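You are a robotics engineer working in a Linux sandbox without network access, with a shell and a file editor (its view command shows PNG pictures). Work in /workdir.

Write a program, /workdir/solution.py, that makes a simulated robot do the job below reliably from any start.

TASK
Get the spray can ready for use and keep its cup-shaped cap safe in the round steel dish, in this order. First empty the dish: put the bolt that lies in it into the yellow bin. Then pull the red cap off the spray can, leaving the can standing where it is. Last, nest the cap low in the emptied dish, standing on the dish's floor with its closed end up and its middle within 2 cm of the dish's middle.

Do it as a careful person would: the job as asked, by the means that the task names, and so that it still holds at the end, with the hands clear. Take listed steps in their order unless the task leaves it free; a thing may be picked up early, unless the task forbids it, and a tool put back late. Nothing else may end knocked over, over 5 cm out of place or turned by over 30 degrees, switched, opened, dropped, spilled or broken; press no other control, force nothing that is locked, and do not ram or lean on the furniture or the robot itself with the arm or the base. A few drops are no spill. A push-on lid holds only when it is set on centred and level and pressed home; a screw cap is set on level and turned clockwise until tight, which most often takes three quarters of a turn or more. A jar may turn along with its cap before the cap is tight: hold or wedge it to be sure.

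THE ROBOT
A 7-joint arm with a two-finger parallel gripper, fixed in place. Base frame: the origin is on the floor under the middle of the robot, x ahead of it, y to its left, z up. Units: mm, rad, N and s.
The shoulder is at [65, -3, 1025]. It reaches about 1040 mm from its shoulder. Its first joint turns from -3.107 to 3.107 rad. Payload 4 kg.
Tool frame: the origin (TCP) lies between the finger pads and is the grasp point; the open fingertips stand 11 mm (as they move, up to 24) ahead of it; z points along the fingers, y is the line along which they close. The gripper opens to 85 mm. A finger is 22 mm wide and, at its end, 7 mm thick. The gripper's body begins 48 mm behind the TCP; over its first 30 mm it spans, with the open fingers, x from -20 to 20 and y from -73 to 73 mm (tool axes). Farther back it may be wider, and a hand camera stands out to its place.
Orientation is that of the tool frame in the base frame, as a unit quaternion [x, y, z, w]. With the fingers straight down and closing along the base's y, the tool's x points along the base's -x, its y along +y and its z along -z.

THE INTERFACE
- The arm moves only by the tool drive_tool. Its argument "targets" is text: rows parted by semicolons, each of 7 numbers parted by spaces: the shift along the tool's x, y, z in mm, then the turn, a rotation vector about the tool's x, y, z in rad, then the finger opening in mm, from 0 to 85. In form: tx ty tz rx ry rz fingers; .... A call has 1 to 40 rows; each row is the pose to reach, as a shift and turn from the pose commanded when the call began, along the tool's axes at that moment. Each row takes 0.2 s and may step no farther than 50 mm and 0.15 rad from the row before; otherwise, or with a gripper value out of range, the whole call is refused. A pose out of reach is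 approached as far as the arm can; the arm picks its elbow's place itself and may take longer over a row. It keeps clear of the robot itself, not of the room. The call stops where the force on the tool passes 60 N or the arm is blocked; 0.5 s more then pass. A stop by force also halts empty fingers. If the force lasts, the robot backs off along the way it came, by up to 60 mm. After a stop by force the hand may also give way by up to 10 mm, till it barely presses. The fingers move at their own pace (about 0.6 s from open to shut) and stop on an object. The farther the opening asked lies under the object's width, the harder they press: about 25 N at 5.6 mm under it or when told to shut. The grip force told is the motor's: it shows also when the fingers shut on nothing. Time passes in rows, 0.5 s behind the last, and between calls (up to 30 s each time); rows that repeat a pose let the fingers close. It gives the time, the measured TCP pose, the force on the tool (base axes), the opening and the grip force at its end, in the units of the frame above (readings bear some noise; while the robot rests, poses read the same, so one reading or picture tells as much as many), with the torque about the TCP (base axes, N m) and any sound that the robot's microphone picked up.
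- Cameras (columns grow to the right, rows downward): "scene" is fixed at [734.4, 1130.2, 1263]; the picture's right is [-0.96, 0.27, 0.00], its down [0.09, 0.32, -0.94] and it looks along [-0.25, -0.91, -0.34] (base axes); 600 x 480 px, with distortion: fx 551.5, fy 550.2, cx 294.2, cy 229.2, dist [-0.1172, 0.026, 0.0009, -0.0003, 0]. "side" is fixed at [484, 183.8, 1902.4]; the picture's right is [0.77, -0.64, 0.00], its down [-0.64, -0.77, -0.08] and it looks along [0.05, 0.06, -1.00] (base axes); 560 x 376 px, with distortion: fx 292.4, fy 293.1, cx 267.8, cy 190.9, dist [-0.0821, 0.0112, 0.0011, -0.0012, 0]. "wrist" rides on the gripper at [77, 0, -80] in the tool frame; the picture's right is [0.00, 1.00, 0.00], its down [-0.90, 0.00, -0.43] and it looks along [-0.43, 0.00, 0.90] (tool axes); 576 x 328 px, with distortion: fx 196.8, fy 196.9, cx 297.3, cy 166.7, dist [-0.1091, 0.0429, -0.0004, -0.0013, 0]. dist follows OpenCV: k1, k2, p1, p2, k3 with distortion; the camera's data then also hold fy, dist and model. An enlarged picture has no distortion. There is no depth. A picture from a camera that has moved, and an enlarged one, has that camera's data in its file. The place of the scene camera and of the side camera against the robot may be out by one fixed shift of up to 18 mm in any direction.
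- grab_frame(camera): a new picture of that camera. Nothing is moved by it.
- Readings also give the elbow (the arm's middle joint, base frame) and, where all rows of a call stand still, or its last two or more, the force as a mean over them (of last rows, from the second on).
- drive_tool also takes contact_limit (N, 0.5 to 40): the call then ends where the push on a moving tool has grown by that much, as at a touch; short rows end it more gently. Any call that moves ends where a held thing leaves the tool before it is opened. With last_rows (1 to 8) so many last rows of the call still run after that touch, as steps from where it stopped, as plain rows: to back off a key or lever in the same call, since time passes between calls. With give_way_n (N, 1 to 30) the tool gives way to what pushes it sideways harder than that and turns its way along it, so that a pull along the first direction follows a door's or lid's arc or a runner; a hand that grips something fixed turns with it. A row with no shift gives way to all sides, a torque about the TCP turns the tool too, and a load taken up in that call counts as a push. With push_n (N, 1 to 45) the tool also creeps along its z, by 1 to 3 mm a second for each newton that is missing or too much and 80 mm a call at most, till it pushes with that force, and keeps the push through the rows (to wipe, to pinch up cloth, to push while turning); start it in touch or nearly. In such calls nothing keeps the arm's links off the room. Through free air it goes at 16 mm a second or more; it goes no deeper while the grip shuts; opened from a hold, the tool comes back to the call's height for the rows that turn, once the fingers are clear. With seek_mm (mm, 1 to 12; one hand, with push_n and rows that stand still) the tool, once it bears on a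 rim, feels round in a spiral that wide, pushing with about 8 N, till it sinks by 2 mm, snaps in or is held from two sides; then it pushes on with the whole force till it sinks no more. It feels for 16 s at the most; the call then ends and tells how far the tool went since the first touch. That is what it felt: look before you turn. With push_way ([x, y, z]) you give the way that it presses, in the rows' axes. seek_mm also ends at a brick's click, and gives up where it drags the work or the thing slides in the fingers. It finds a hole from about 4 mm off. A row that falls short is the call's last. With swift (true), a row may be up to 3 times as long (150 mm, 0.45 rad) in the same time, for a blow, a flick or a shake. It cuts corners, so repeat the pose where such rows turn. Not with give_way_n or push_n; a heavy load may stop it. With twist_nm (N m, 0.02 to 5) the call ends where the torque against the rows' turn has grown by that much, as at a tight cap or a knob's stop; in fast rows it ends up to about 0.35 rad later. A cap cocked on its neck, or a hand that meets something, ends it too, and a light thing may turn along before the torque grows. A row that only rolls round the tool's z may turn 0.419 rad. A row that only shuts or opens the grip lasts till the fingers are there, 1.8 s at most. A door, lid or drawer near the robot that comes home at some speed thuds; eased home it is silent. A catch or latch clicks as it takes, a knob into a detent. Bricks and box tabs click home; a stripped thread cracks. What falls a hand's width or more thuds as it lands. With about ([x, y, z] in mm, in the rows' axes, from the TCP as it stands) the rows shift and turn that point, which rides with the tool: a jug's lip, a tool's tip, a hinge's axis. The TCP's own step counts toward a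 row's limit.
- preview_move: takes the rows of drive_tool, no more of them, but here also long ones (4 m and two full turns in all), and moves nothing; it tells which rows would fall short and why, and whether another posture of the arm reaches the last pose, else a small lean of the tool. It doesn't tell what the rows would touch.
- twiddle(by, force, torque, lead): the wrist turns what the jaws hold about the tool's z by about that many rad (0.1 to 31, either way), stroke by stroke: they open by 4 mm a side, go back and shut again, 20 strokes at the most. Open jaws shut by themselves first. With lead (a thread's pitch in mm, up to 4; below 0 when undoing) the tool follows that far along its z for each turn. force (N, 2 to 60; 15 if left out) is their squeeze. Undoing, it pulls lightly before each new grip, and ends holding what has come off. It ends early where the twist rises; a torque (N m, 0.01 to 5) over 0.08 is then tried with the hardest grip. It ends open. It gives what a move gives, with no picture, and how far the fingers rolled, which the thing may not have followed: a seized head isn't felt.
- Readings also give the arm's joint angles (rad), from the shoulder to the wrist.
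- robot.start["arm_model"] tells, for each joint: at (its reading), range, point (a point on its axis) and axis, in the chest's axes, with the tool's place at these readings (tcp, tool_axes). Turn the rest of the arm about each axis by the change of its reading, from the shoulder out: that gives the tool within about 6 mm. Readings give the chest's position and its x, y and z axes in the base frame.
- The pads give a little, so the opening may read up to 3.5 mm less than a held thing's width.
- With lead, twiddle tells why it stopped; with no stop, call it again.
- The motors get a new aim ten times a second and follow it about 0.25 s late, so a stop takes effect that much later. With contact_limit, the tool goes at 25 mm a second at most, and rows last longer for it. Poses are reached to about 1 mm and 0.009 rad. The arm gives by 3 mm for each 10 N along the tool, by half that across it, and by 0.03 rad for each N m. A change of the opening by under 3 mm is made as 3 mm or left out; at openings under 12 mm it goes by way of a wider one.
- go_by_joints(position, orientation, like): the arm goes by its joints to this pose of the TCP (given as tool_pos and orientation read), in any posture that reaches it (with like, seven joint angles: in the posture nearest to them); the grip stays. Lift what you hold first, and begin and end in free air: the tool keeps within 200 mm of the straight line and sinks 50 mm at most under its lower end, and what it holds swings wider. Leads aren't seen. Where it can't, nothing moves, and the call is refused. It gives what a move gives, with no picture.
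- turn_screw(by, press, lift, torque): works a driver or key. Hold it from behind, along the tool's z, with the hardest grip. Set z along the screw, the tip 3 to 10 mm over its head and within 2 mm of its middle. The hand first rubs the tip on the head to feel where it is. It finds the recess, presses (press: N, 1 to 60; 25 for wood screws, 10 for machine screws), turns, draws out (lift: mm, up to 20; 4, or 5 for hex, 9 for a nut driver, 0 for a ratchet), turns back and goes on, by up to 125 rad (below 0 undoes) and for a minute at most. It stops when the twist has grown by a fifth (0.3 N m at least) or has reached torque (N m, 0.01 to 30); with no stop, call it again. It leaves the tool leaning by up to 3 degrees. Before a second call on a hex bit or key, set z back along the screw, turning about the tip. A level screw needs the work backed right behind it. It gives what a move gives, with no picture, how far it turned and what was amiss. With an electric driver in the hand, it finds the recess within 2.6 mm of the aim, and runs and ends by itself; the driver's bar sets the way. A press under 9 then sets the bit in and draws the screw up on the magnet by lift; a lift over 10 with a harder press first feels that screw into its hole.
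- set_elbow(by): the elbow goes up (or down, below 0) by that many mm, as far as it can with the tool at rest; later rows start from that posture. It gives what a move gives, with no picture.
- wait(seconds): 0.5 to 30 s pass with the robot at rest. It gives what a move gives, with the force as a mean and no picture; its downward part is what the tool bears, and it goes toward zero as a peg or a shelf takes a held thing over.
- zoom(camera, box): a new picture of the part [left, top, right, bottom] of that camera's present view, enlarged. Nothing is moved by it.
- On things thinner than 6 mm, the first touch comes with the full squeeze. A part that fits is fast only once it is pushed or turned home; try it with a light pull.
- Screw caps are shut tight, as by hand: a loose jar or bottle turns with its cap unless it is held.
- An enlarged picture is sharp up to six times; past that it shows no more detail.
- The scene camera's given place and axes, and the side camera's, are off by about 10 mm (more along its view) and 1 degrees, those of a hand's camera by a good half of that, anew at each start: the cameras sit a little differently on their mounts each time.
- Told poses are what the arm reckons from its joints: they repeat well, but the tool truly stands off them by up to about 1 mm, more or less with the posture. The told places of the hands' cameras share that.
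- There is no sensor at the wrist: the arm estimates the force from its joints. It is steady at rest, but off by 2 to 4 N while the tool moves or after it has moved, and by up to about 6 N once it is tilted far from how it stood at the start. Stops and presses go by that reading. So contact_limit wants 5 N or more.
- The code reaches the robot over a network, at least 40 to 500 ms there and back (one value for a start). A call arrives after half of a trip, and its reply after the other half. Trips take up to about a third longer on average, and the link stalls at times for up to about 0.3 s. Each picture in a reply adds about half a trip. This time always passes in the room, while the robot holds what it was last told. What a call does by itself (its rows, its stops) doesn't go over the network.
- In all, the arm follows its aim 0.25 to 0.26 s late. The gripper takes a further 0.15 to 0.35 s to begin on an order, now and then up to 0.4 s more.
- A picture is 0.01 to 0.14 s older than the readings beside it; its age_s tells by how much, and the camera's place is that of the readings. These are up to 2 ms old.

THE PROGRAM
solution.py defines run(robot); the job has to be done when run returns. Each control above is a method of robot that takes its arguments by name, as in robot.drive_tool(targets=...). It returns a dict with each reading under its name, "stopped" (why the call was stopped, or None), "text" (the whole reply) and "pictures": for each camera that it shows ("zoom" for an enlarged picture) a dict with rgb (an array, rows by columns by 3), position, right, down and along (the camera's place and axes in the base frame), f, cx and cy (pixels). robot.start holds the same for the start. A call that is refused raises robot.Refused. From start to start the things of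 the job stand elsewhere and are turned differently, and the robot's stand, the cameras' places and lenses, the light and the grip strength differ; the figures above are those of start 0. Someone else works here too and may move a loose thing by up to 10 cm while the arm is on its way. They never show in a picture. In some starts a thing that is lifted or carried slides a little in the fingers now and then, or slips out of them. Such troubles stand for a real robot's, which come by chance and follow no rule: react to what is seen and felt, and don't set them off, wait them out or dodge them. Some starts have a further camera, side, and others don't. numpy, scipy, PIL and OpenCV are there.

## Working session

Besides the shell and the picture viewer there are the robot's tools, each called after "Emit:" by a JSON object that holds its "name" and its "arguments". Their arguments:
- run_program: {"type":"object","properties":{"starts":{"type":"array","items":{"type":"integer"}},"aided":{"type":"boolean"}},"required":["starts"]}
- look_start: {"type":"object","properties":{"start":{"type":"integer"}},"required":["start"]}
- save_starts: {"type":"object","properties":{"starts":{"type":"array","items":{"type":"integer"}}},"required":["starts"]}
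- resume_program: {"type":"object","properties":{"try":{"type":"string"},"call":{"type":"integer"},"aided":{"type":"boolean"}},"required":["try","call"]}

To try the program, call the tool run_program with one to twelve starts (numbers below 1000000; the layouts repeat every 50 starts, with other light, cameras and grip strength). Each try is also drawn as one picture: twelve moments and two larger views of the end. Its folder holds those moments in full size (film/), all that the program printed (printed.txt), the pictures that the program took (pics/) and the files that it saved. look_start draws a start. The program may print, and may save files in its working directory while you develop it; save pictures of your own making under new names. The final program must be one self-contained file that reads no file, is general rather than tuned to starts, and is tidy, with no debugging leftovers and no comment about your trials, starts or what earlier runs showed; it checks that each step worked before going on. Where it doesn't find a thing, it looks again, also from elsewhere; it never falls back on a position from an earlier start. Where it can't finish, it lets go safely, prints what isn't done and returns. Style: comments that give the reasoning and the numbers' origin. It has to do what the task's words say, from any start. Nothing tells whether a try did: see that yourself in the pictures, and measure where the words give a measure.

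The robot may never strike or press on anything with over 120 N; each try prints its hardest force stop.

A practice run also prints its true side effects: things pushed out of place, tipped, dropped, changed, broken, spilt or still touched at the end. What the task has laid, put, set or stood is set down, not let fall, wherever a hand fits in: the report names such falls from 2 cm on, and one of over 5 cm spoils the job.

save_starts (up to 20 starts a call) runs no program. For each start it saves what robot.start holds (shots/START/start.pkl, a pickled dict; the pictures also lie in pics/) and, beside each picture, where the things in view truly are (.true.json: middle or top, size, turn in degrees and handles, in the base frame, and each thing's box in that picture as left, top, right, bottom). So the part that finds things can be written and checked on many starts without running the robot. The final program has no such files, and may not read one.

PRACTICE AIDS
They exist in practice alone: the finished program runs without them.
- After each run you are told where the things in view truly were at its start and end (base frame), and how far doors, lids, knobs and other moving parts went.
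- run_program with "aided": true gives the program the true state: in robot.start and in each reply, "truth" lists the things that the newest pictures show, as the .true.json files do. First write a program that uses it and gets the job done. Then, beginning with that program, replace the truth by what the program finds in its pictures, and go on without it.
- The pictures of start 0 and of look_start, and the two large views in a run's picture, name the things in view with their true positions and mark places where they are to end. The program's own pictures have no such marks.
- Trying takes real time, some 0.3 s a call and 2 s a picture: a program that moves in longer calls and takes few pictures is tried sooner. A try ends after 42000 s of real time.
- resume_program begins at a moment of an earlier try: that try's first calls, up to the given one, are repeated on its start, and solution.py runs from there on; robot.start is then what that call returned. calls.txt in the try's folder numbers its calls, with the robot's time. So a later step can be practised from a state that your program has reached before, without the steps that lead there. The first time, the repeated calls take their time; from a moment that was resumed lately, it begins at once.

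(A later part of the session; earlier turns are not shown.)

```bash
cd /workdir && cat src/d_job.py | head -420
```

```text
# ---------------------------------------------------------------- the job

class Job:
    """The three steps, and what is known of where the things stand."""

    def __init__(self, robot):
        self.robot, self.arm = robot, Arm(robot)
        self.lens = robot.start["pictures"]["wrist"]
        self.camera = self.arm.R.T @ (np.array(self.lens["position"]) - self.arm.p)
        self.camera_axes = self.arm.R.T @ np.column_stack([self.lens[k] for k in ("right", "down", "along")])
        self.mount, self.cast = np.zeros(6), np.ones(3)
        self.dish = self.bin = self.can = None      # the can is known by its top, with or without the cap
        self.misses = []                            # tool axes of the grasps that have missed the bolt
        self.unseen = 0                             # how often it did not show from the hand's place over it
        self.bolt_in_bin = self.cap_is_off = self.cap_nested = False

    # -- looking

    def look(self, point=None, radius=0.0):
        """A picture of all that the hand camera sees, or of the ball round a point."""
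        arm, lens = self.arm, self.lens
        size = np.array(lens["rgb"].shape[1::-1], float)
        middle, half = size / 2, size / 2
        if point is not None:
            d = (arm.R.T @ (point - arm.p) - self.camera - self.mount[:3]) @ self.camera_axes
            u = d[:2] / max(d[2], 30.0)
            u = u * (1 + lens["dist"][0] * min(u @ u, 1.0))
            half = np.full(2, np.clip(lens["f"] * radius / max(d[2], 30.0), 28, size[1] / 2))
            middle = np.clip(lens["f"] * u + [lens["cx"], lens["cy"]], half, size - half)
        reply = self.robot.zoom(camera="wrist", box=[int(v) for v in (*(middle - half), *(middle + half))])
        arm.listen(reply)
        return View(reply["pictures"]["zoom"], arm.p, arm.R, arm.opening, self.mount, self.cast)

    def stand_over(self, place, distance, azimuth=None, slant=0.0):
        """Swing the hand to where it sees that place on the ledge from above, clear of the fingers."""
        R = hand(bearing(place) if azimuth is None else azimuth, 0.3 + slant)
        sight = np.array([-np.sin(0.2), 0.0, np.cos(0.2)])      # in the picture's upper half
        p = at(place, LEDGE) - R @ (sight * distance + self.camera)
        self.rise()
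        self.arm.swing(in_reach(at(p, max(p[2], HIGH)), R), R)

    def places_to_search(self, first, ends, spacing):
        """That place, then places on and behind the ledge between the two ends, nearest first."""
        ys = np.arange(min(ends), max(ends) + spacing, spacing)
        places = [at((self.dish[0] + x, y), LEDGE) for x in (-50, spacing - 50) for y in ys]
        return [at(first, LEDGE)] + sorted(places, key=lambda place: apart(place, first))

    def survey(self):
        """Find dish, bin and can along the ledge, looking from one place after the other."""
        dish = box = can = None
        for y in (250, -50, 500, 100, 350, -200, 650):
            middle = np.array([540.0, y])           # the ledge runs across before the robot
            self.stand_over(middle, 480, 0.0)
            view = self.look()
            if not self.mount.any():
                mount = find_mount(view)
                if mount is None:
                    continue
                self.mount, self.cast = mount, find_cast(view)
                view = self.look()
            box = box or find_bin(view)
            if dish is None:
                dish = find_dish(view, middle, 300, 0.31)
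            if can is None:
                can = self.can if self.cap_is_off else find_capped_can(view, middle, 600)
            if box and dish is not None and can is not None:
                self.dish, self.bin, self.can = dish, box, can
                return
        raise Failed("dish, bin and can were not all found")

    def locate_bin(self):
        """Measure the bin from straight above: a view from aside may cut off a part of it."""
        for distance, azimuth in ((400, None), (480, 0.0)):
            self.stand_over(self.bin.place, distance, azimuth)
            seen = find_bin(self.look())
            if seen:
                self.bin = seen
                return
        raise Failed("the bin was not found again")

    def locate_dish(self):
        """Measure the dish from above, and return the picture."""
        for distance, azimuth in ((370, None), (480, 0.0)):
            self.stand_over(self.dish, distance, azimuth)
            view = self.look(self.dish, 0.35 * distance)
            seen = find_dish(view, self.dish, 120, 0.31)
            if seen is not None:
                self.dish = seen
                return view
        raise Failed("the dish was not found again")

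    def locate_can(self):
        """Look at the can from above. True if it bears its cap, False if it stands bare."""
        for distance, azimuth in ((430, None), (480, 0.0)):
            self.stand_over(self.can, distance, azimuth)
            view = self.look(self.can, 0.3 * distance)
            for find in (find_capped_can, find_bare_can):
                seen = find(view, self.can, 120)
                if seen is not None:
                    self.can = seen
                    return find is find_capped_can
        raise Failed("the can was not found standing")

    # -- planning

    def over_bin(self, points):
        """Horizontal distance of points from the bin's outline, below zero inside it."""
        d = np.asarray(points)[..., :2] - self.bin.place[:2]
        along, across = heading(self.bin.azimuth)[:2], heading(self.bin.azimuth + np.pi / 2)[:2]
        a, b = np.abs(d @ along) - BIN_HALF_LENGTH, np.abs(d @ across) - BIN_HALF_WIDTH
        return np.hypot(np.maximum(a, 0), np.maximum(b, 0)) + np.minimum(np.maximum(a, b), 0)

    def floor_at(self, place):
        if apart(place, self.dish) < DISH_FLOOR_RADIUS:
            return DISH_FLOOR
        return BIN_FLOOR if self.over_bin(place) < -BIN_DRAFT else LEDGE

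    def clearance(self, p, R, opening, load=0.0):
        """Room between the hand, with a load of that radius, and the bin and the can."""
        centres, radii = hand_balls(p, R, opening)
        centres, radii = np.vstack([centres, p + 0.2 * load * UP]), np.append(radii, load)
        from_bin = self.over_bin(centres) + np.interp(centres[:, 2], (LEDGE, BIN_RIM), (BIN_DRAFT, 0))
        from_can = np.linalg.norm(centres[:, :2] - self.can[:2], axis=1) - CAP_RADIUS
        return min(room_beside(from_bin, BIN_RIM, centres, radii), room_beside(from_can, self.can[2], centres, radii))

    def dish_clearance(self, p, R, opening):
        """Room between the hand and the dish's sloping wall; to a hand outside, the dish is solid."""
        centres, radii = hand_balls(p, R, opening)
        out = np.linalg.norm(centres[:, :2] - self.dish[:2], axis=1)
        if apart(p, self.dish) > DISH_FLOOR_RADIUS:
            wall = np.interp(centres[:, 2], (DISH_FLOOR, DISH_RIM), (DISH_FLOOR_RADIUS + 3, DISH_RADIUS))
            return room_beside(out - wall, DISH_RIM, centres, radii)
        d, wall = np.column_stack([out - DISH_FLOOR_RADIUS, centres[:, 2] - DISH_FLOOR]), np.array([10, DISH_RIM - DISH_FLOOR - 1])
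        return np.min(np.linalg.norm(d - np.clip(d @ wall / (wall @ wall), 0, 1)[:, None] * wall, axis=1) - radii)

    def merit(self, p, R, opening):
        """How well a low pose suits: zero where nothing stands in its way, else below; far below if it collides."""
        room, room_at_dish = self.clearance(p, R, opening), self.dish_clearance(p, R, opening)
        return (30 * min(ease(p, R) - 0.05, ease(p + 60 * UP, R) - 0.05, 0)
                + min(room - 15, 0) / 8 + min(room_at_dish - 3, 0) / 8 + min(room - 3, room_at_dish - 1, 0) / 2)

    @staticmethod
    def way_merit(start, goal):
        """Likewise for the way between two poses, of which the one with least turning is best."""
        margin = min(ease(*between(start, goal, share)) for share in np.linspace(0.1, 0.9, 9))
        return 10 * min(margin + 0.1, 0) - 0.1 * np.linalg.norm(rotvec(start[1].T @ goal[1]))

    # -- moving

    def rise(self):
        """Straight up from among the things, and on to the height for swings."""
        p, R = self.arm.aim
        if p[2] < HIGH - 1:
            Q = max((leant(p, R, angle) for angle in (0, 0.2, 0.4, 0.6)),
                    key=lambda Q: min(ease(in_reach(at(p, HIGH), Q), Q), 0))
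            self.arm.go(in_reach(at(p, HIGH), Q), Q, via=[(in_reach(at(p, BIN_RIM), R), R)] if p[2] < BIN_RIM - 20 else [])

    def hover(self, p, R):
        """Bring the open hand to a pose above the things."""
        self.rise()
        self.arm.grip = 85.0
        self.arm.swing(in_reach(at(p, HIGH), R), R)
        self.arm.go(p)

    def carry(self, p, R, load):
        """Take the load to a pose, rising as high as bin and can ask and sinking once they are passed."""
        arm = self.arm
        count = int(max(apart(arm.aim[0], p) / 22, np.linalg.norm(rotvec(arm.aim[1].T @ R)) / 0.11, 1)) + 2
        way, z = [], p[2]
        for q, Q in (between(arm.aim, (p, R), share) for share in np.linspace(1, 0, count)):
            while z < HIGH and self.clearance(at(q, z), Q, arm.opening, load) < 10:
                z += 5
            way.insert(0, (at(q, z), Q))
        arm.go(at(arm.aim[0], max(z, arm.aim[0][2])), step=25)
        arm.go(*way[-1], via=way[1:-1])

    def set_in_dish(self, R, height, load):
        """Set the held thing down in the dish's middle, with the TCP that high over its floor."""
        arm = self.arm
        self.carry(at(self.dish, DISH_RIM + 50), R, load)
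        over = arm.touch_down(at(self.dish, DISH_FLOOR + height))
        if over > 18:                   # the rim stands 28 over the floor
            arm.go(at(arm.p, DISH_RIM + 55))
            return False
        arm.move(arm.p + UP)
        arm.fingers(min(arm.opening + 16, 85))
        arm.go(arm.aim[0] + 60 * UP)
        return True

    def let_go(self):
        """Set a held thing down, in the dish or else where it is, and take the open hand up out of the way."""
        arm = self.arm
        with suppress(Failed, Dropped):
            if arm.holding:
                self.set_in_dish(self.dish_hand(arm.aim, arm.aim[1], CAP_HOLD)[1], CAP_HOLD, 45)
        with suppress(Dropped):
            if arm.holding:
                arm.touch_down(at(arm.p, LEDGE + 25))
        arm.fingers(min(arm.opening + 16, 85))
        arm.move(in_reach(at(arm.p, max(arm.p[2], HIGH)), arm.R))
        arm.fingers(85)

    # -- step 1: the bolt

    def empty_dish(self):
        self.locate_bin()
        around = self.dish
        for _ in range(10):
            bolt = self.search_bolt(around)
            if self.floor_at(bolt.place) == BIN_FLOOR:
                self.bolt_in_bin = True
                return
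            try:
                around = bolt.place
                if self.pick_bolt(bolt):
                    if self.arm.opening < BOLT_LENGTH / 2:
                        self.lay_bolt_in_bin()
                    else:               # held by its ends, the hand is too wide for the bin
                        R = self.dish_hand(self.arm.aim, self.arm.R, TIP)[1]
                        if not self.set_in_dish(R, finger_depth(R, BOLT_LENGTH), 30):
                            raise Failed("the bolt did not get down into the dish")
                    around = self.arm.p
            except Dropped:
                around = self.arm.p
        raise Failed("the bolt could not be brought into the bin")

    def sight_bolt(self, place, radius, span, least, view=None):
        """The bolt within a span round the place, from a picture of that radius."""
        floor = self.floor_at(place)
        view = view or self.look(at(place, floor), radius)
        return find_bolt(view, place, span, floor, wall_mask(view, self.dish, self.bin), least)

    def search_bolt(self, around):
        """Look where the bolt should be, then in dish and bin, round both, and all along the ledge."""
        self.rise()
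        self.arm.grip = 85.0
        edge = self.dish[0] - LEDGE_HALF_WIDTH
        beside = ([self.bin.place + 170 * heading(self.bin.azimuth + a) for a in np.arange(4) * np.pi / 2]
                  + [self.dish + 180 * heading(a) for a in np.arange(6) * np.pi / 3])     # these see under the rims
        beside = sorted((place for place in beside if place[0] > edge), key=lambda place: apart(place, around))
        first, *others = self.places_to_search(around, (self.bin.place[1] - 150, self.dish[1] + 150), 170)
        for place in (first, self.dish, self.bin.place, *beside, *others):
            if apart(place, self.dish) < 60:
                view = self.locate_dish()
                bolt = self.sight_bolt(self.dish, 130, 130, BOLT_LIKELY, view)
            else:
                self.stand_over(place, 370)
                bolt = self.sight_bolt(place, 130, 130, BOLT_LIKELY)
            if bolt is None or bolt.place[0] < edge - 10:
                continue
            # Only a close picture tells it for sure from cracks and other parts.
            least = BOLT_LIKELY if self.floor_at(bolt.place) == BIN_FLOOR else BOLT_SURE
            sure = self.sight_bolt(bolt.place, 60, 20, least)
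            if sure is None and apart(bolt.place, place) > 50:
                self.stand_over(bolt.place, 370)
                sure = self.sight_bolt(bolt.place, 60, 20, least)
            if sure:
                return sure
        raise Failed("the bolt was not found")

    def bolt_grasp(self, bolt):
        """Tool pose, opening and the width to be held.

        Best is upright across the shank. Near walls the hand may lean, use the edge of its pads, or
        stand askew: closing pads turn the bolt between them, or from 70 degrees on hold it by its ends.
        """
        def plan(skew, spare, tilt, roll, edge):
            sin, cos = abs(np.sin(skew)), abs(np.cos(skew))
            by_ends = cos < 0.35
            width = BOLT_LENGTH if by_ends else BOLT_SHANK
            opening = min((width + 6 if by_ends else (22 * sin + width) / cos) + spare, 78)     # a pad is 22 wide
            R = hand(bolt.azimuth + skew, tilt) @ turn([roll, 0, 0])
            lowest = R @ [edge * np.sign(tilt) - 12 * tilt, 0, fingertip(opening) - 5]  # the part of the pads that grips
            p = at(bolt.place - lowest, bolt.place[2] + finger_depth(R, opening))
            cost = ((1.2 + cos if by_ends else 1.5 * sin) + 0.02 * (24 - spare) + abs(tilt) + 0.08 * edge
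                    + abs(roll) * (opening + width) / 7 + 0.03 * abs(wrap(bolt.azimuth + skew - bearing(p)))
                    + sum(np.linalg.norm(R - Q) < 0.3 for Q in self.misses))
            return self.merit(p, R, opening) - cost, p, R, opening, width

        options = itertools.product(np.arange(24) * np.pi / 12, (24, 12), np.linspace(-0.6, 0.6, 9), (0, 0.18, -0.18), (0, 8))
        return max(itertools.starmap(plan, options), key=lambda option: option[0])[1:]

    def pick_bolt(self, bolt):
        """Look once more from close by, feel for the floor and grip. False if it has to be sought anew."""
        arm = self.arm
        p, R, opening, width = self.bolt_grasp(bolt)
        self.hover(in_reach(at(p, CAN_TOP + 15), R), R)
        seen = self.sight_bolt(bolt.place, 70, 15, BOLT_LIKELY)
        if seen is None or abs(np.sin(seen.azimuth - bolt.azimuth)) > 0.3:
            self.unseen += 1
            if self.unseen % 2:         # moved, or hidden by a wall: if it is found anew, go by that
                return False
            seen = bolt
        p, R = p + seen.place - bolt.place, turn(UP * wrap(2 * (seen.azimuth - bolt.azimuth)) / 2) @ R
        back = R[:, 2] / R[2, 2]        # along the fingers, so that the tips keep off a wall till the last
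        arm.go(in_reach(at(p + 30 * back, CAN_TOP), R), R, grip=opening, hold=2)
        if arm.touch_down(p, back) < 6:
            arm.move(arm.p + UP * (1.5 + finger_depth(R, width) - finger_depth(R, opening)))
            if arm.take(width):
                arm.go(arm.aim[0] + 30 * back, step=15)
                self.misses = []
                return True
            arm.fingers(opening)
        self.misses.append(R)
        arm.move(at(p + 30 * back, max(arm.p[2], p[2] + 30)))
        return False

    def bin_pose(self, z, azimuths=None):
        """Tool pose in the bin: the fingers close across it, and the camera has its length to itself."""
        def pose(azimuth, lean):
            p = at(self.bin.place, z) - 20 * heading(azimuth)
            return p, leant(p, hand(azimuth), lean)

        def merit(option):
            p, R = pose(*option)
            return (10 * min(ease(at(p, BIN_FLOOR + TIP), R), ease(at(p, BIN_RIM + 45), R), 0.05)
                    - 3 * option[1] - 0.1 * np.linalg.norm(rotvec(self.arm.R.T @ R)))

        azimuths = azimuths or (self.bin.azimuth, self.bin.azimuth + np.pi)
        return pose(*max(itertools.product(azimuths, (0, 0.04, 0.08, 0.12)), key=merit))

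    def lay_bolt_in_bin(self):
        """A bolt that falls rolls sideways, so it travels pointing across the ledge and cannot roll off."""
        arm, above = self.arm, BIN_RIM + 45
        p, R = self.bin_pose(above, [0.0])
        self.carry(in_reach(at(arm.p, DISH_RIM + 50), R), R, 30)
        self.carry(p, R, 30)
        for _ in range(4):
            arm.go(*self.bin_pose(above))
            if bin_is_at(self.look(), self.bin):
                arm.go(*self.bin_pose(BIN_RIM + 10))
                if arm.touch_down(at(arm.aim[0], BIN_FLOOR + TIP)) < 25:       # a bolt held aslant touches first
                    arm.move(arm.p + UP)
                    arm.fingers(arm.opening + 12)
                    arm.go(at(arm.p, above))
                    return
                arm.go(at(arm.p, above))
            self.locate_bin()
        raise Failed("the hand did not get down into the bin")

    # -- step 2: the cap off the can

    def cap_hand(self):
        """Tool axes for the cap: 45 degrees of tilt, or more where the can stands far out."""
        def merit(option):
            R = hand(bearing(self.can) + option[0], option[1])
            margin = min(ease(at(self.can, z) - back * R[:, 2], R) for z, back in ((SEAM + 5, 20), (SEAM + 75, 0), (SEAM + 35, 70)))
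            return 10 * min(margin, 0.08) - 0.2 * abs(option[0] + 0.01) - abs(option[1] - 0.78)

        swing, tilt = max(((s, t) for s in np.arange(-1.5, 1.51, 0.1) for t in np.arange(0.7, 1.1, 0.04)), key=merit)
        return hand(bearing(self.can) + swing, tilt)

    def sight_cap(self, span):
        """Measure the cap on the can from close by. False if it is not within that span."""
        seen = find_capped_can(self.look(at(self.can, CAN_TOP - 10), 55), self.can, span)
        if seen is not None:
            self.can = seen
        return seen is not None

    def approach_cap(self):
        """Bring the open fingers just over the cap, looking on the way. Returns the tool axes."""
        arm = self.arm
        for _ in range(4):
            R = self.cap_hand()
            self.rise()
            arm.grip = 85.0
            arm.swing(in_reach(at(self.can, SEAM + 45) - 115 * R[:, 2], R), R)
            if self.sight_cap(20):
                arm.go(at(self.can, SEAM + 35) - 55 * R[:, 2])
                if self.sight_cap(12):
                    return R
            if not self.locate_can():
                break
        raise Failed("the cap was not found on the can")

    def cap_is_loose(self):
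        """The cap pops as it comes off its seat, and snaps if it goes back on."""
        heard = " ".join(self.arm.sounds)
        return heard.rfind("pop") > heard.rfind("snap")

    def pry(self, R, way, grip):
        """Pop the cap off its seat with one hand, and leave it loose on the can.

        A straight pull would lift the can, which weighs under 4 N. So the hand is rolled till one pad
        reaches 3 mm under the seam and the other ends over it. It then presses down and rolls on: the
        low pad keeps the can on the ledge, while the high one pulls the cap up.
        """
        arm, side = self.arm, R[:, 1]
        ahead = np.cross(UP, side)
        frame = np.column_stack([ahead, side, UP])
        corner = np.array([11, 0, fingertip(2 * CAP_RADIUS)])       # of the pads: forward, at their end
        past, rolled = 8.0, 0.08        # with that corner less far past the can's axis, the can may squirt out
        height = SEAM - 3 + CAP_RADIUS * rolled - past * R[2, 0] / R[2, 2]
        u = np.array([past, 0, 0, 0, way * rolled])     # the corner's place ahead, aside and up; pitch; roll

        def pose(u):
            Q = turn(side * u[3] + ahead * u[4]) @ R
            return at(self.can, height) + frame @ u[:3] - Q @ corner, Q

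        def measured():
            r = rotvec(arm.R @ R.T)
            return np.array([*((arm.p + arm.R @ corner - at(self.can, height)) @ frame), r @ side, r @ ahead])

        def shift(change, rows, hold):
            nonlocal u
            if arm.follow([pose(u + change * min(1, k / rows)) for k in range(1, rows + hold + 1)]):
                arm.follow([pose(u + change)] * 3)
            u = u + change

        def correction():
            """Undoes most of what the arm has given way by, and makes up the press at 1.7 N a millimetre."""
            gave = measured() - rest
            return np.array([-0.6 * gave[0], -0.7 * gave[1], (arm.force[2] - pressed) / 1.7, -0.6 * gave[3], 0])

        if arm.move(*pose(u), contact_limit=8) or not self.sight_cap(6):
            return
        arm.move(*pose(u), hold=1)
        shift(0.8 * (u - measured()), 1, 2)
        arm.move(grip=grip, hold=4)
        if arm.reply["grasp_force"] < 18:
```

```bash
cd /workdir && sed -n 420,600p src/d_job.py; cat src/z_debug.py; cat mk
```

```text
        if arm.reply["grasp_force"] < 18:
            arm.move(grip=grip - 4, hold=3)
        gripped, rest = u, measured()
        pressed = arm.force[2] + 0.42 * arm.reply["grasp_force"]    # a pad slides at 0.65 of the grip
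        for _ in range(3):
            if arm.force[2] < pressed - 1.5:
                shift(correction(), 1, 2)
        for roll, aside in ((0.12, 2), (0.06, 0)):      # the first roll bends the arm 2 mm aside
            shift(correction() + [0, -way * aside, 15 * roll, 0, way * roll], round(roll / 0.02), 0)
            risen = (measured() - rest)[2]
            if self.cap_is_loose() or arm.opening < 2 * CAP_RADIUS - 6 or risen < -6:
                break
        # Opened under load, the pads would drag the cap home; opened higher up, they would drop it askew.
        shift(gripped + [0, 0, max(risen, 0) + 1 if self.cap_is_loose() else risen, 0, 0] - u, 4, 1)
        arm.move(grip=74, hold=2)
        arm.move(grip=85, hold=2)

    def lift_cap(self, R):
        """Take the loose cap by its wall and lift it clear. False if the can would come along."""
        arm = self.arm
        self.sight_cap(25)
        grasp = at(self.can, SEAM + CAP_HOLD) - 3 * np.cross(UP, R[:, 1])
        arm.move(grasp, R, hold=1)
        if arm.take(2 * CAP_RADIUS):
            unloaded = arm.force[2]
            arm.move(grasp + 12 * UP, hold=3)
            if self.cap_is_loose() and arm.force[2] - unloaded > -3:
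                self.cap_is_off, self.can = True, at(self.can, NOZZLE_TOP)
                arm.go(grasp + (NOZZLE_TOP - SEAM + 15) * UP, step=12)
                return True
            arm.move(grasp, step=5)
        arm.fingers(85)
        return False

    def uncap(self):
        """Ends with the cap in the hand, over the can."""
        for attempt in range(6):
            R = self.approach_cap()
            if not self.cap_is_loose():
                self.pry(R, (-1) ** attempt, max(61 - 3 * attempt, 55))
            if self.cap_is_loose() and self.lift_cap(R):
                return
            self.arm.go(at(self.can, SEAM + 30) - 80 * R[:, 2], R)
        raise Failed("the cap did not come off")

    # -- step 3: the cap into the dish

    def dish_hand(self, start, R, height):
        """The tool axes R, turned about the vertical to suit the dish and the way there; with their merit."""
        def plan(angle):
            low = at(self.dish, DISH_FLOOR + height), turn(UP * angle) @ R
            return self.merit(*low, 82) + self.way_merit(start, (low[0] + 50 * UP, low[1])), low[1]

        return max(map(plan, np.arange(-12, 12) * np.pi / 12), key=lambda option: option[0])

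    def nest_cap(self):
        """Carry the cap from the can to the dish, making sure on arrival that the dish is still there."""
        arm = self.arm
        for _ in range(3):
            R = self.dish_hand(arm.aim, arm.aim[1], CAP_HOLD)[1]
            for back in (0, 90):        # the cap hides the dish if that has been moved toward the hand
                self.carry(at(self.dish, DISH_RIM + 50) - back * np.cross(UP, R[:, 1]), R, 45)
                seen = find_dish(self.look(), self.dish, 120, 0.17 if back == 0 else 0.25)
                if seen is not None:
                    self.dish = seen
                    if self.set_in_dish(R, CAP_HOLD, 45):
                        return
                    break
        raise Failed("the cap did not get down into the dish")

    def search_cap(self, around):
        """Find the cap that is off the can, and which way its closed end faces."""
        for place in self.places_to_search(around, (self.dish[1] - 250, self.can[1] + 200), 250):
            self.stand_over(place, 450)
            cap = find_fallen_cap(self.look(), place, 260, self.floor_at)
            if cap:
                self.stand_over(cap.place, 370)
                view = self.look(cap.place, 70)
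                cap = find_fallen_cap(view, cap.place, 40, self.floor_at)
            if cap:
                axis = cap.axis
                if axis[2] == 0:        # on its side: look aslant at the end that faces the robot
                    axis = -axis * np.sign(axis @ heading(bearing(cap.place)))
                    self.stand_over(cap.place, 450, np.arctan2(-axis[1], -axis[0]), 0.5)
                    view = self.look(cap.place, 60)
                return Fallen(cap.place, -axis if is_hollow(view, cap.place, axis) else axis)
        raise Failed("the cap was not found")

    def cap_grasps(self, cap):
        """Ways to take the loose cap, best first: merit, tool pose, and tool axes to set it down with.

        Tipping the hand by a right angle about the pads turns the cap from its back onto its side,
        or from there upright. These tilts keep both the camera and the palm off the ledge.
        """
        tilts = [(t, t) for t in (0, 0.35, 0.7, 0.95)] + [(-0.65, np.pi / 2 - 0.65), (np.pi / 2 - 0.65, -0.65)]
        azimuths = np.arange(24) * np.pi / 12 if cap.axis[2] else np.arctan2(cap.axis[1], cap.axis[0]) + np.array([0, np.pi])
        options = []
        for azimuth, (first, last), higher in itertools.product(azimuths, tilts, (4, 13)):
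            p, R, final = cap.place + higher * UP, hand(azimuth, first), hand(azimuth, last)
            upright = (final @ R.T @ cap.axis)[2]
            cost = 0.1 * abs(first) + 0.04 * higher + 0.03 * abs(wrap(azimuth - bearing(p)))
            options.append((self.merit(p, R, 82) + 1.5 * (upright - 1) - cost, p, R, final))
        return sorted(options, key=lambda option: -option[0])

    def fetch_cap(self, cap):
        """Bring a fallen or ill-placed cap to the dish's middle, and as near to upright as one grasp can."""
        arm, plans = self.arm, []
        for merit, p, R, final in self.cap_grasps(cap)[:6]:
            for angle in np.arange(-12, 12) * np.pi / 12:
                Q = turn(UP * angle) @ final
                axis = np.round(Q @ R.T @ cap.axis, 6)
                laid = Fallen(at(self.dish, DISH_FLOOR + (CAP_HEIGHT / 2 if axis[2] else CAP_RADIUS)), axis)
                low = laid.place + Q @ R.T @ (p - cap.place)
                total = merit + self.merit(low, Q, 82) + self.way_merit((p + 50 * UP, R), (low + 50 * UP, Q))
                if not axis[2]:         # on its side, it should lie handy for the next grasp
                    total += 0.5 * self.cap_grasps(laid)[0][0]
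                plans.append((total, p, R, Q, low[2] - DISH_FLOOR))
        _, p, R, Q, height = max(plans, key=lambda plan: plan[0])
        self.hover(in_reach(at(p, CAN_TOP + 30), R), R)
        arm.move(at(p, p[2] + 60), grip=82, contact_limit=10)
        if apart(arm.p, p) < 5:
            arm.move(p, contact_limit=6)
        if arm.p[2] < p[2] + 10 and arm.take(2 * CAP_RADIUS):
            if not self.set_in_dish(Q, height, 45):
                raise Failed("the cap did not get down into the dish")
        else:
            arm.fingers(85)

    def keep_cap(self):
        """Steps 2 and 3. After each go, the can and the cap are looked at, and what is amiss is put right."""
        capped, around = not self.cap_is_off, self.dish
        for _ in range(14):
            try:
                if capped:
                    self.uncap()
                    self.nest_cap()
                    around = self.dish
                self.rise()
                self.arm.grip = 85.0
                capped = self.locate_can()
                self.cap_is_off = not capped
                if capped:
                    continue
                self.locate_dish()
                cap = self.search_cap(around)
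                if cap.axis[2] > 0 and apart(cap.place, self.dish) < 13:       # 20 asked, less the measuring error
                    self.cap_nested = True
                    return
                self.fetch_cap(cap)
                around = self.arm.p
            except Dropped:
                capped, around = False, self.arm.p
        raise Failed("the cap could not be nested in the dish")


def run(robot):
    """After a surprise the robot lets go, looks at everything afresh and goes on, a few times at most."""
    job, troubles = Job(robot), []
    while len(troubles) < 5 and len(set(troubles)) > len(troubles) - 2:
        try:
            job.survey()
            if not job.bolt_in_bin:
                job.empty_dish()
            job.keep_cap()
            print("Done: the bolt lies in the bin, the can stands open, and the cap is nested in the dish.")
            return
        except (Failed, robot.Refused) as trouble:
            print("Trouble:", trouble)
            troubles.append(str(trouble))
            job.let_go()
    steps = (("the bolt is not in the bin", job.bolt_in_bin), ("the cap is not off the can", job.cap_is_off),
             ("the cap is not nested in the dish", job.cap_nested))
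    print("Not done:", "; ".join(step for step, done in steps if not done))


# ---- development only
import pickle as _pk, sys as _sys, traceback as _tb
np.set_printoptions(precision=1,suppress=True,linewidth=220)
TRUTH={}; _L=[]; _O=[]; AXIS=[UP]
def log(*x): _O.append(' '.join(str(v) for v in x))
def note(*x): log('   NOTE',*[round(float(v),2) if isinstance(v,(float,np.floating)) else v for v in x])
def _where():
    f=_sys._getframe(2); s=[]
    while f and f.f_code.co_name not in('run','_run0'):
        n=f.f_code.co_name
        if n not in('follow','move','go','<listcomp>','g','_look'): s.append(n)
        f=f.f_back
    return s
class _Spy:
    def __init__(s,r): s.r=r; s.start=r.start; s.Refused=r.Refused; s.n=0; s.tr(r.start)
    def tr(s,rep):
        for t in rep.get('truth',[]) or []:
            o=TRUTH.get(t['name']); k='centre' if 'centre' in t else 'top'
            if o and np.linalg.norm(np.array(o[k][:2])-t[k][:2])>20 and t['name'] in('parts bin','parts dish','penetrating oil can'): log('   MOVED',t['name'],o[k],t[k],o.get('yaw'),t.get('yaw'))
            TRUTH[t['name']]=t
    def __getattr__(s,name):
        def g(**kw):
            w=_where()
            try: rep=getattr(s.r,name)(**kw)
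            except s.r.Refused as e: log('REFUSED',name,w,e); raise
            s.n+=1; s.tr(rep)
            if name=='zoom':
                J=_J[0]; log(s.n,'zoom','/'.join(w[1:3]))
                _L.append(dict(n=s.n,tag='/'.join(w[1:4]),pic={k:v for k,v in rep['pictures']['zoom'].items() if k!='rgb'},p=J.arm.p,R=J.arm.R,opening=J.arm.opening,mount=J.mount.copy(),cast=J.cast.copy(),truth=dict(TRUTH),box=kw['box'],cam=kw['camera'],axis=AXIS[0].copy(),known=dict(dish=J.dish,can=J.can,bin=J.bin and tuple(J.bin))))
            else:
                tt=lambda n:'%s/%s'%([int(v) for v in TRUTH[n]['centre']],TRUTH[n]['tilt']) if n in TRUTH else ''
                log(s.n,'%.0fs'%rep['time_s'],'/'.join(w[:2]),np.array(rep['tool_pos']),'F',np.array(rep.get('mean force',rep['contact_force'])),'o',rep['opening'],rep['grasp_force'],'j',np.array(rep['joint angles']),
                    *(('b',tt('bolt')) if 'empty_dish' in w else ('l',tt('lid'),'c',tt('penetrating oil can'))),*[l for l in rep['text'].split('\n') if l.startswith('heard')],('STOP '+rep['stopped'][:60]) if rep['stopped'] else '')
            return rep
        return g
_J=[]; _i0=Job.__init__
def _i1(s,r): _J.append(s); _i0(s,r)
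Job.__init__=_i1
_run0=run
def run(robot):
    try: _run0(_Spy(robot))
    except Exception: log(_tb.format_exc()); print('CRASH',_tb.format_exc()[-400:])
    finally:
        open('out.txt','w').write('\n'.join(_O)+'\n'); _pk.dump(_L,open('log.pkl','wb'))
#!/bin/bash
# mk see [final | "extra code"]
cd /workdir
if [ "$2" = final ]; then cat src/a_head.py src/b_view.py src/c_$1.py src/d_job.py | grep -vE '^ *note\(' > solution.py
else (cat src/a_head.py src/b_view.py src/c_$1.py src/d_job.py src/z_debug.py; echo -e "$2") > solution.py; fi
python -c "import ast;ast.parse(open('solution.py').read())"
```

```bash
cd /workdir && cat src/c_see.py
```

```text
# Coloured things are found by their outline: the hull of the thing's shape is laid on it.

def find_cast(view):
    """The camera's colour cast, from the nearly grey parts of the picture: ledge and floor."""
    tints = (view.rgb / np.maximum(view.rgb.mean(axis=2, keepdims=True), 1)).reshape(-1, 3)
    return np.median(tints[np.ptp(tints, axis=1) < 0.4], axis=0)


def colours(view):
    """Hue (0 for red, 0.47 for the orange mat, 0.75 for the bin), strength and depth of the warm colours."""
    r, g, b = cv2.GaussianBlur(view.rgb, (0, 0), 1.0).transpose(2, 0, 1)
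    depth = r - np.minimum(g, b)
    return (g - b) / np.maximum(r - b, 1), depth / (r + 15), depth


def yellow_blobs(view):
    hue, strength, _ = colours(view)
    return blobs(view, (hue > 0.65) & (hue < 1.1) & (strength > 0.31), 1500)


def red_blobs(view):
    """All that is red, and then only the deeper red: the dish mirrors the cap in a dull one."""
    hue, strength, depth = colours(view)
    red = (hue > -0.5) & (hue < 0.18) & (strength > 0.27)
    if red.any():
        for share in (0, 0.35, 0.5, 0.65):
            yield from blobs(view, red & (depth > share * np.percentile(depth[red], 95)), 200)


def hull_distance(pixels, corners):
    """Distance of the pixels from the convex hull of the corners, below zero inside."""
    hull = corners[cv2.convexHull(corners.astype(np.float32), returnPoints=False)[:, 0]]
    edges = np.roll(hull, -1, axis=0) - hull
    normals = edges[:, ::-1] * [1, -1] / np.maximum(np.linalg.norm(edges, axis=1, keepdims=True), 1e-9)
    return np.max(pixels @ normals.T - np.sum(hull * normals, axis=1), axis=1)


def blobs(view, mask, least):
    """The hull of each patch of the mask, largest first, with the free part of its outline.

    Where a patch meets the picture's border or the black hand, or is hollowed, its
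    outline is that of whatever covers it and tells nothing of its own shape.
    """
    mask = cv2.morphologyEx(mask.astype(np.uint8), cv2.MORPH_OPEN, np.ones((3, 3), np.uint8))
    covered = cv2.dilate((view.hand_mask() & (mask == 0)).astype(np.uint8), np.ones((5, 5), np.uint8))
    covered[:3] = covered[-3:] = covered[:, :3] = covered[:, -3:] = 1
    contours = cv2.findContours(mask, cv2.RETR_LIST, cv2.CHAIN_APPROX_NONE)[0]
    for contour in sorted(contours, key=lambda c: cv2.contourArea(c, oriented=True))[:6]:
        points = contour[:, 0]
        if -cv2.contourArea(contour, oriented=True) >= least:       # a hole's area has the other sign
            outline = points[(covered[points[:, 1], points[:, 0]] == 0) & (hull_distance(points, points) > -2)]
            if len(outline) > 20:
                yield cv2.convexHull(contour), outline[::len(outline) // 120 + 1].astype(float)


def fit_outline(view, hull, outline, shape, guesses):
    """Best (x, y, azimuth) of a shape, the mean misfit in mm, and how well the two overlap."""
    def corners(x):
        return shape @ turn(UP * x[2]).T + at(x, 0)

    best = min((optimize.least_squares(lambda x: hull_distance(outline, view.pixels(corners(x))), guess,
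                                       loss="soft_l1", x_scale=[1, 1, 0.02], max_nfev=30)
                for guess in guesses), key=lambda fit: fit.cost)
    model, seen = view.mask(corners(best.x)), cv2.fillConvexPoly(np.zeros(view.rgb.shape[:2], np.uint8), hull, 1) > 0
    misfit = np.mean(np.abs(best.fun)) * view.mm_per_pixel(corners(best.x).mean(axis=0))
    return best.x, misfit, np.sum(seen & model) / np.sum(seen | model)


def bin_frame(inset, z):
    return np.array([(a * (BIN_HALF_LENGTH - inset), b * (BIN_HALF_WIDTH - inset), z) for a in (1, -1) for b in (1, -1)])


# The bin's corners, as its yellow shows them.
BIN_SHAPE = np.vstack([bin_frame(1 + BIN_DRAFT, LEDGE), bin_frame(1, BIN_RIM)])

# The cap's red face about its middle, closed end up; the edge of that end is rounded.
CAP_SHAPE = np.vstack([circle(radius, CAP_HEIGHT / 2 - depth)
                       for radius, depth in ((27.7, 0), (31.4, 3), (31.9, 7), (31.6, CAP_HEIGHT + 1))])


def find_bin(view):
    for hull, outline in yellow_blobs(view):
        middle = view.points(hull[:, 0].mean(axis=0), LEDGE + 70)
        guesses = [at(middle, azimuth) for azimuth in np.arange(8) * np.pi / 8]
        x, misfit, overlap = fit_outline(view, hull, outline, BIN_SHAPE, guesses)
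        note("bin", x, misfit, overlap)
        if misfit < 4 and overlap > 0.8:
            return Lying(at(x, LEDGE), x[2])
    return None


def bin_is_at(view, known):
    """Whether the yellow outline still lies where the known place puts it."""
    corners = view.pixels(BIN_SHAPE @ turn(UP * known.azimuth).T + at(known.place, 0))
    for _, outline in yellow_blobs(view):
        misfit = np.percentile(np.abs(hull_distance(outline, corners)), 75) * view.mm_per_pixel(at(known.place, BIN_RIM))
        note("bin_is_at", misfit)
        return misfit < 5
    return False


def find_capped_can(view, near, span):
    """The cap's top on the can. The limits let a cap pass that sits loose and askew."""
    for hull, outline in red_blobs(view):
        middle = view.points(hull[:, 0].mean(axis=0), CAN_TOP - 15)
        if apart(middle, near) < span + 30:
            x, misfit, overlap = fit_outline(view, hull, outline, CAP_SHAPE + UP * (SEAM + CAP_HEIGHT / 2), [at(middle, 0)])
            note("capped", x, misfit, overlap)
            if misfit < 2.5 and overlap > 0.72 and apart(x, near) < span:
                return at(x, CAN_TOP)
    return None


def find_fallen_cap(view, near, span, floor_at):
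    """The cap off the can, standing or on its side. Its outline does not tell which end is which."""
    on_side = CAP_SHAPE @ turn([0, np.pi / 2, 0]).T
    for hull, outline in red_blobs(view):
        middle = view.points(hull[:, 0].mean(axis=0), DISH_FLOOR + 25)
        if apart(middle, near) > span:
            continue
        floor, fits = floor_at(middle), []
        for shape, z, azimuths in ((CAP_SHAPE, floor + CAP_HEIGHT / 2, [0]), (on_side, floor + CAP_RADIUS, np.arange(4) * np.pi / 4)):
            x, misfit, overlap = fit_outline(view, hull, outline, shape + UP * z, [at(middle, a) for a in azimuths])
            note("fallen", x, misfit, overlap)
            fits.append((misfit, overlap, Fallen(at(x, z), UP if shape is CAP_SHAPE else heading(x[2]))))
        misfit, overlap, cap = min(fits, key=lambda fit: fit[0])
        if misfit < 2.5 and overlap > 0.82:
            return cap
    return None


def is_hollow(view, middle, axis):
    """Whether the cap's end that faces along the axis is the open one, which is dark within."""
    across = np.linalg.svd(axis[None])[2][1:]
    rings = view.pixels([middle + axis * CAP_HEIGHT / 2 + circle(radius)[:, :2] @ across for radius in range(2, 35)])
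    light = sample(view.rgb[..., 0], rings)
    inner, rim = light[:23], (light * (sample(colours(view)[1], rings) > 0.3))[26:].max(axis=0)
    note("hollow", axis, np.median(inner) / np.median(rim), np.percentile(inner, 10) / np.percentile(inner, 90))
    if axis[2]:                         # from above, a closed end is as light as its rim, a hollow half as light
        return np.median(inner) < 0.7 * np.median(rim)
    return np.percentile(inner, 10) < 0.5 * np.percentile(inner, 90)        # from aside, its roof shades it


# Steel things have no colour of their own. They are found by their edges, in the
# picture laid flat on their level.

def flat_grid(middle, half, step):
    """A square of places round the middle, as complex numbers x + iy."""
    ticks = np.arange(-round(half / step), round(half / step) + 1) * step
    return middle[0] + ticks[None, :] + 1j * (middle[1] + ticks[:, None])


def flatten(view, image, grid, z):
    """The image as it lies on the grid's places at the level z; NaN where the picture ends."""
    pixels = view.pixels(np.stack([grid.real, grid.imag, np.full(grid.shape, z)], axis=-1)).astype(np.float32)
    return cv2.remap(image, pixels[..., 0], pixels[..., 1], cv2.INTER_LINEAR, borderValue=np.nan)


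def edge_field(view, grid, z, hidden):
    """Edges on the level z: the size is 0 to 1, the phase twice the direction across the edge.

    Doubling the direction makes light-to-dark and dark-to-light alike, which reflections call for.
    An edge counts from three times the picture's grain. Also returns where the level can be seen.
    """
    step = abs(grid[0, 1] - grid[0, 0])
    blur = max(0.8, 0.6 * step * view.f / (view.eye[2] - z))
    image = cv2.GaussianBlur(np.log(view.rgb[..., 1:].mean(axis=2) + 25), (0, 0), blur)
    image[hidden] = np.nan
    down, along = np.gradient(flatten(view, image, grid, z))
    seen = np.isfinite(along + down)
    gradient = np.where(seen, along + 1j * down, 0)
    grain = 3 * np.percentile(np.abs(gradient[seen]), 30) if seen.any() else 0
    return gradient ** 2 / (np.abs(gradient) ** 2 + grain ** 2 + 0.035 ** 2), seen


def peak(grid, score, near, span):
    score = np.where(np.abs(grid - complex(near[0], near[1])) <= span, score, -np.inf)
    best = np.unravel_index(np.argmax(score), score.shape)
    return np.array([grid[best].real, grid[best].imag]), score[best]


def find_rings(view, near, span, rings, step):
    """Middle of level circles (radius, z) round one axis, and the share of them that shows as edges."""
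    widest = max(radius for radius, _ in rings) + 2 * step
    grid, offsets = flat_grid(near, span + widest, step), flat_grid((0, 0), widest, step)
    hidden, score = view.hand_mask(), 0
    for radius, z in rings:
        band = np.exp(-((np.abs(offsets) - radius) / step) ** 2)
        field, ring = edge_field(view, grid, z, hidden)[0], band / band.sum() * np.exp(2j * np.angle(offsets))
        for part in (np.real, np.imag):
            score = score + cv2.filter2D(part(field).astype(np.float32), -1, part(ring).astype(np.float32))
    return peak(grid, score / len(rings), near, span)


def find_dish(view, near, span, least):
    """By the inner and outer edge of its rolled rim and the edge of its floor."""
    place, score = find_rings(view, near, span, ((71, DISH_RIM), (DISH_RADIUS, DISH_RIM), (DISH_FLOOR_RADIUS, DISH_FLOOR)), 1.5)
    note("dish", place, score)
    return at(place, DISH_RIM) if score > least else None


def find_bare_can(view, near, span):
    """By the valve's cup, the nozzle on it and the edge of the can's shoulder."""
    place, score = find_rings(view, near, span, ((14.5, LEDGE + 146), (8, LEDGE + 156), (31.5, LEDGE + 124)), 1.0)
    note("bare", place, score)
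    return at(place, NOZZLE_TOP) if score > 0.27 else None


# The bolt's template was fitted to labelled pictures. The bolt in full view scores 1.75 or more;
# cracks, rims and other parts stay under 1.6, and all that is in the bare bin under 1.3.
BOLT_LIKELY, BOLT_SURE = 1.4, 1.62


def wall_mask(view, dish, box):
    """The pixels covered by the walls of dish and bin, whose rims, ribs and reflections look like shanks."""
    def walls(rim, foot, mouth, floor):
        return view.mask(np.vstack([rim, foot])) & ~(view.mask(mouth) & view.mask(floor))

    rings = ((77, DISH_RIM), (66, LEDGE), (68, DISH_RIM), (60, DISH_FLOOR))
    frames = ((-1, BIN_RIM), (BIN_DRAFT, LEDGE), (5, BIN_RIM), (BIN_DRAFT + 2, BIN_FLOOR))
    return (walls(*(at(dish, 0) + circle(*ring) for ring in rings))
            | walls(*(bin_frame(*frame) @ turn(UP * box.azimuth).T + at(box.place, 0) for frame in frames)))


def find_bolt(view, near, span, floor, walls, least):
    """By a template that is turned all round: a straight, light shank with calm ground beside
    and beyond it, and a wider head at one end."""
    step = 0.8
    grid = flat_grid(near, span + 45, step)
    field, seen = edge_field(view, grid, floor + 7, view.hand_mask() | walls)
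    lightness = flatten(view, np.log(view.rgb.min(axis=2) + 25), grid, floor + 7)
    layers = np.dstack([np.abs(field) + 0.25 * ~seen, field.real, field.imag, np.nan_to_num(lightness)]).astype(np.float32)

    def zone(layer, x, y, length, width):
        """Mean of a box that lies at x along the bolt, toward its tip, and at y across it."""
        mean = cv2.blur(layer, (int(length / step) | 1, int(width / step) | 1))
        return np.roll(mean, (-round(y / step), -round(x / step)), axis=(0, 1))

    found, middle = [], complex(near[0], near[1])
    for azimuth in np.arange(48) * np.pi / 24:
        turning = cv2.getRotationMatrix2D((len(grid) // 2,) * 2, np.degrees(azimuth), 1)
        edges, real, imag, light = np.moveaxis(cv2.warpAffine(layers, turning, grid.shape), -1, 0)
        crosswise = real * np.cos(2 * azimuth) + imag * np.sin(2 * azimuth)
        lengthwise = edges - crosswise
        thirds = [zone(lengthwise, x, 0, 16, 11) for x in (-12, 4, 20)]
        gleam = zone(light, 4, 0, 46, 5) - np.maximum(*(zone(light, 4, y, 46, 4) for y in (-7.5, 7.5)))
        shank = 0.6 * np.min(thirds, axis=0) + 0.75 * np.mean(thirds, axis=0) + 0.6 * np.clip(gleam, -0.3, 0.3)
        head = 0.85 * np.minimum(*(zone(edges, -25, y, 9, 4) for y in (-8, 8))) + 0.45 * zone(crosswise, -25, 0, 12, 17)
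        beyond = 0.5 * zone(lengthwise, 38, 0, 10, 18) + 0.3 * zone(lengthwise, -40, 0, 10, 20)
        beside = (0.25 * np.maximum(*(zone(edges, -25, y, 10, 6) for y in (-15, 15)))
                  + 0.45 * np.maximum(*(zone(edges, 8, y, 44, 6) for y in (-13, 13))))
        place, score = peak(middle + (grid - middle) * np.exp(1j * azimuth), shank + head - beyond - beside, near, span)
        found.append((score, Lying(at(place, floor), azimuth)))
    score, bolt = max(found, key=lambda option: option[0])
    note("bolt", bolt.place[:2], bolt.azimuth, score)
    return bolt if score > least else None
```

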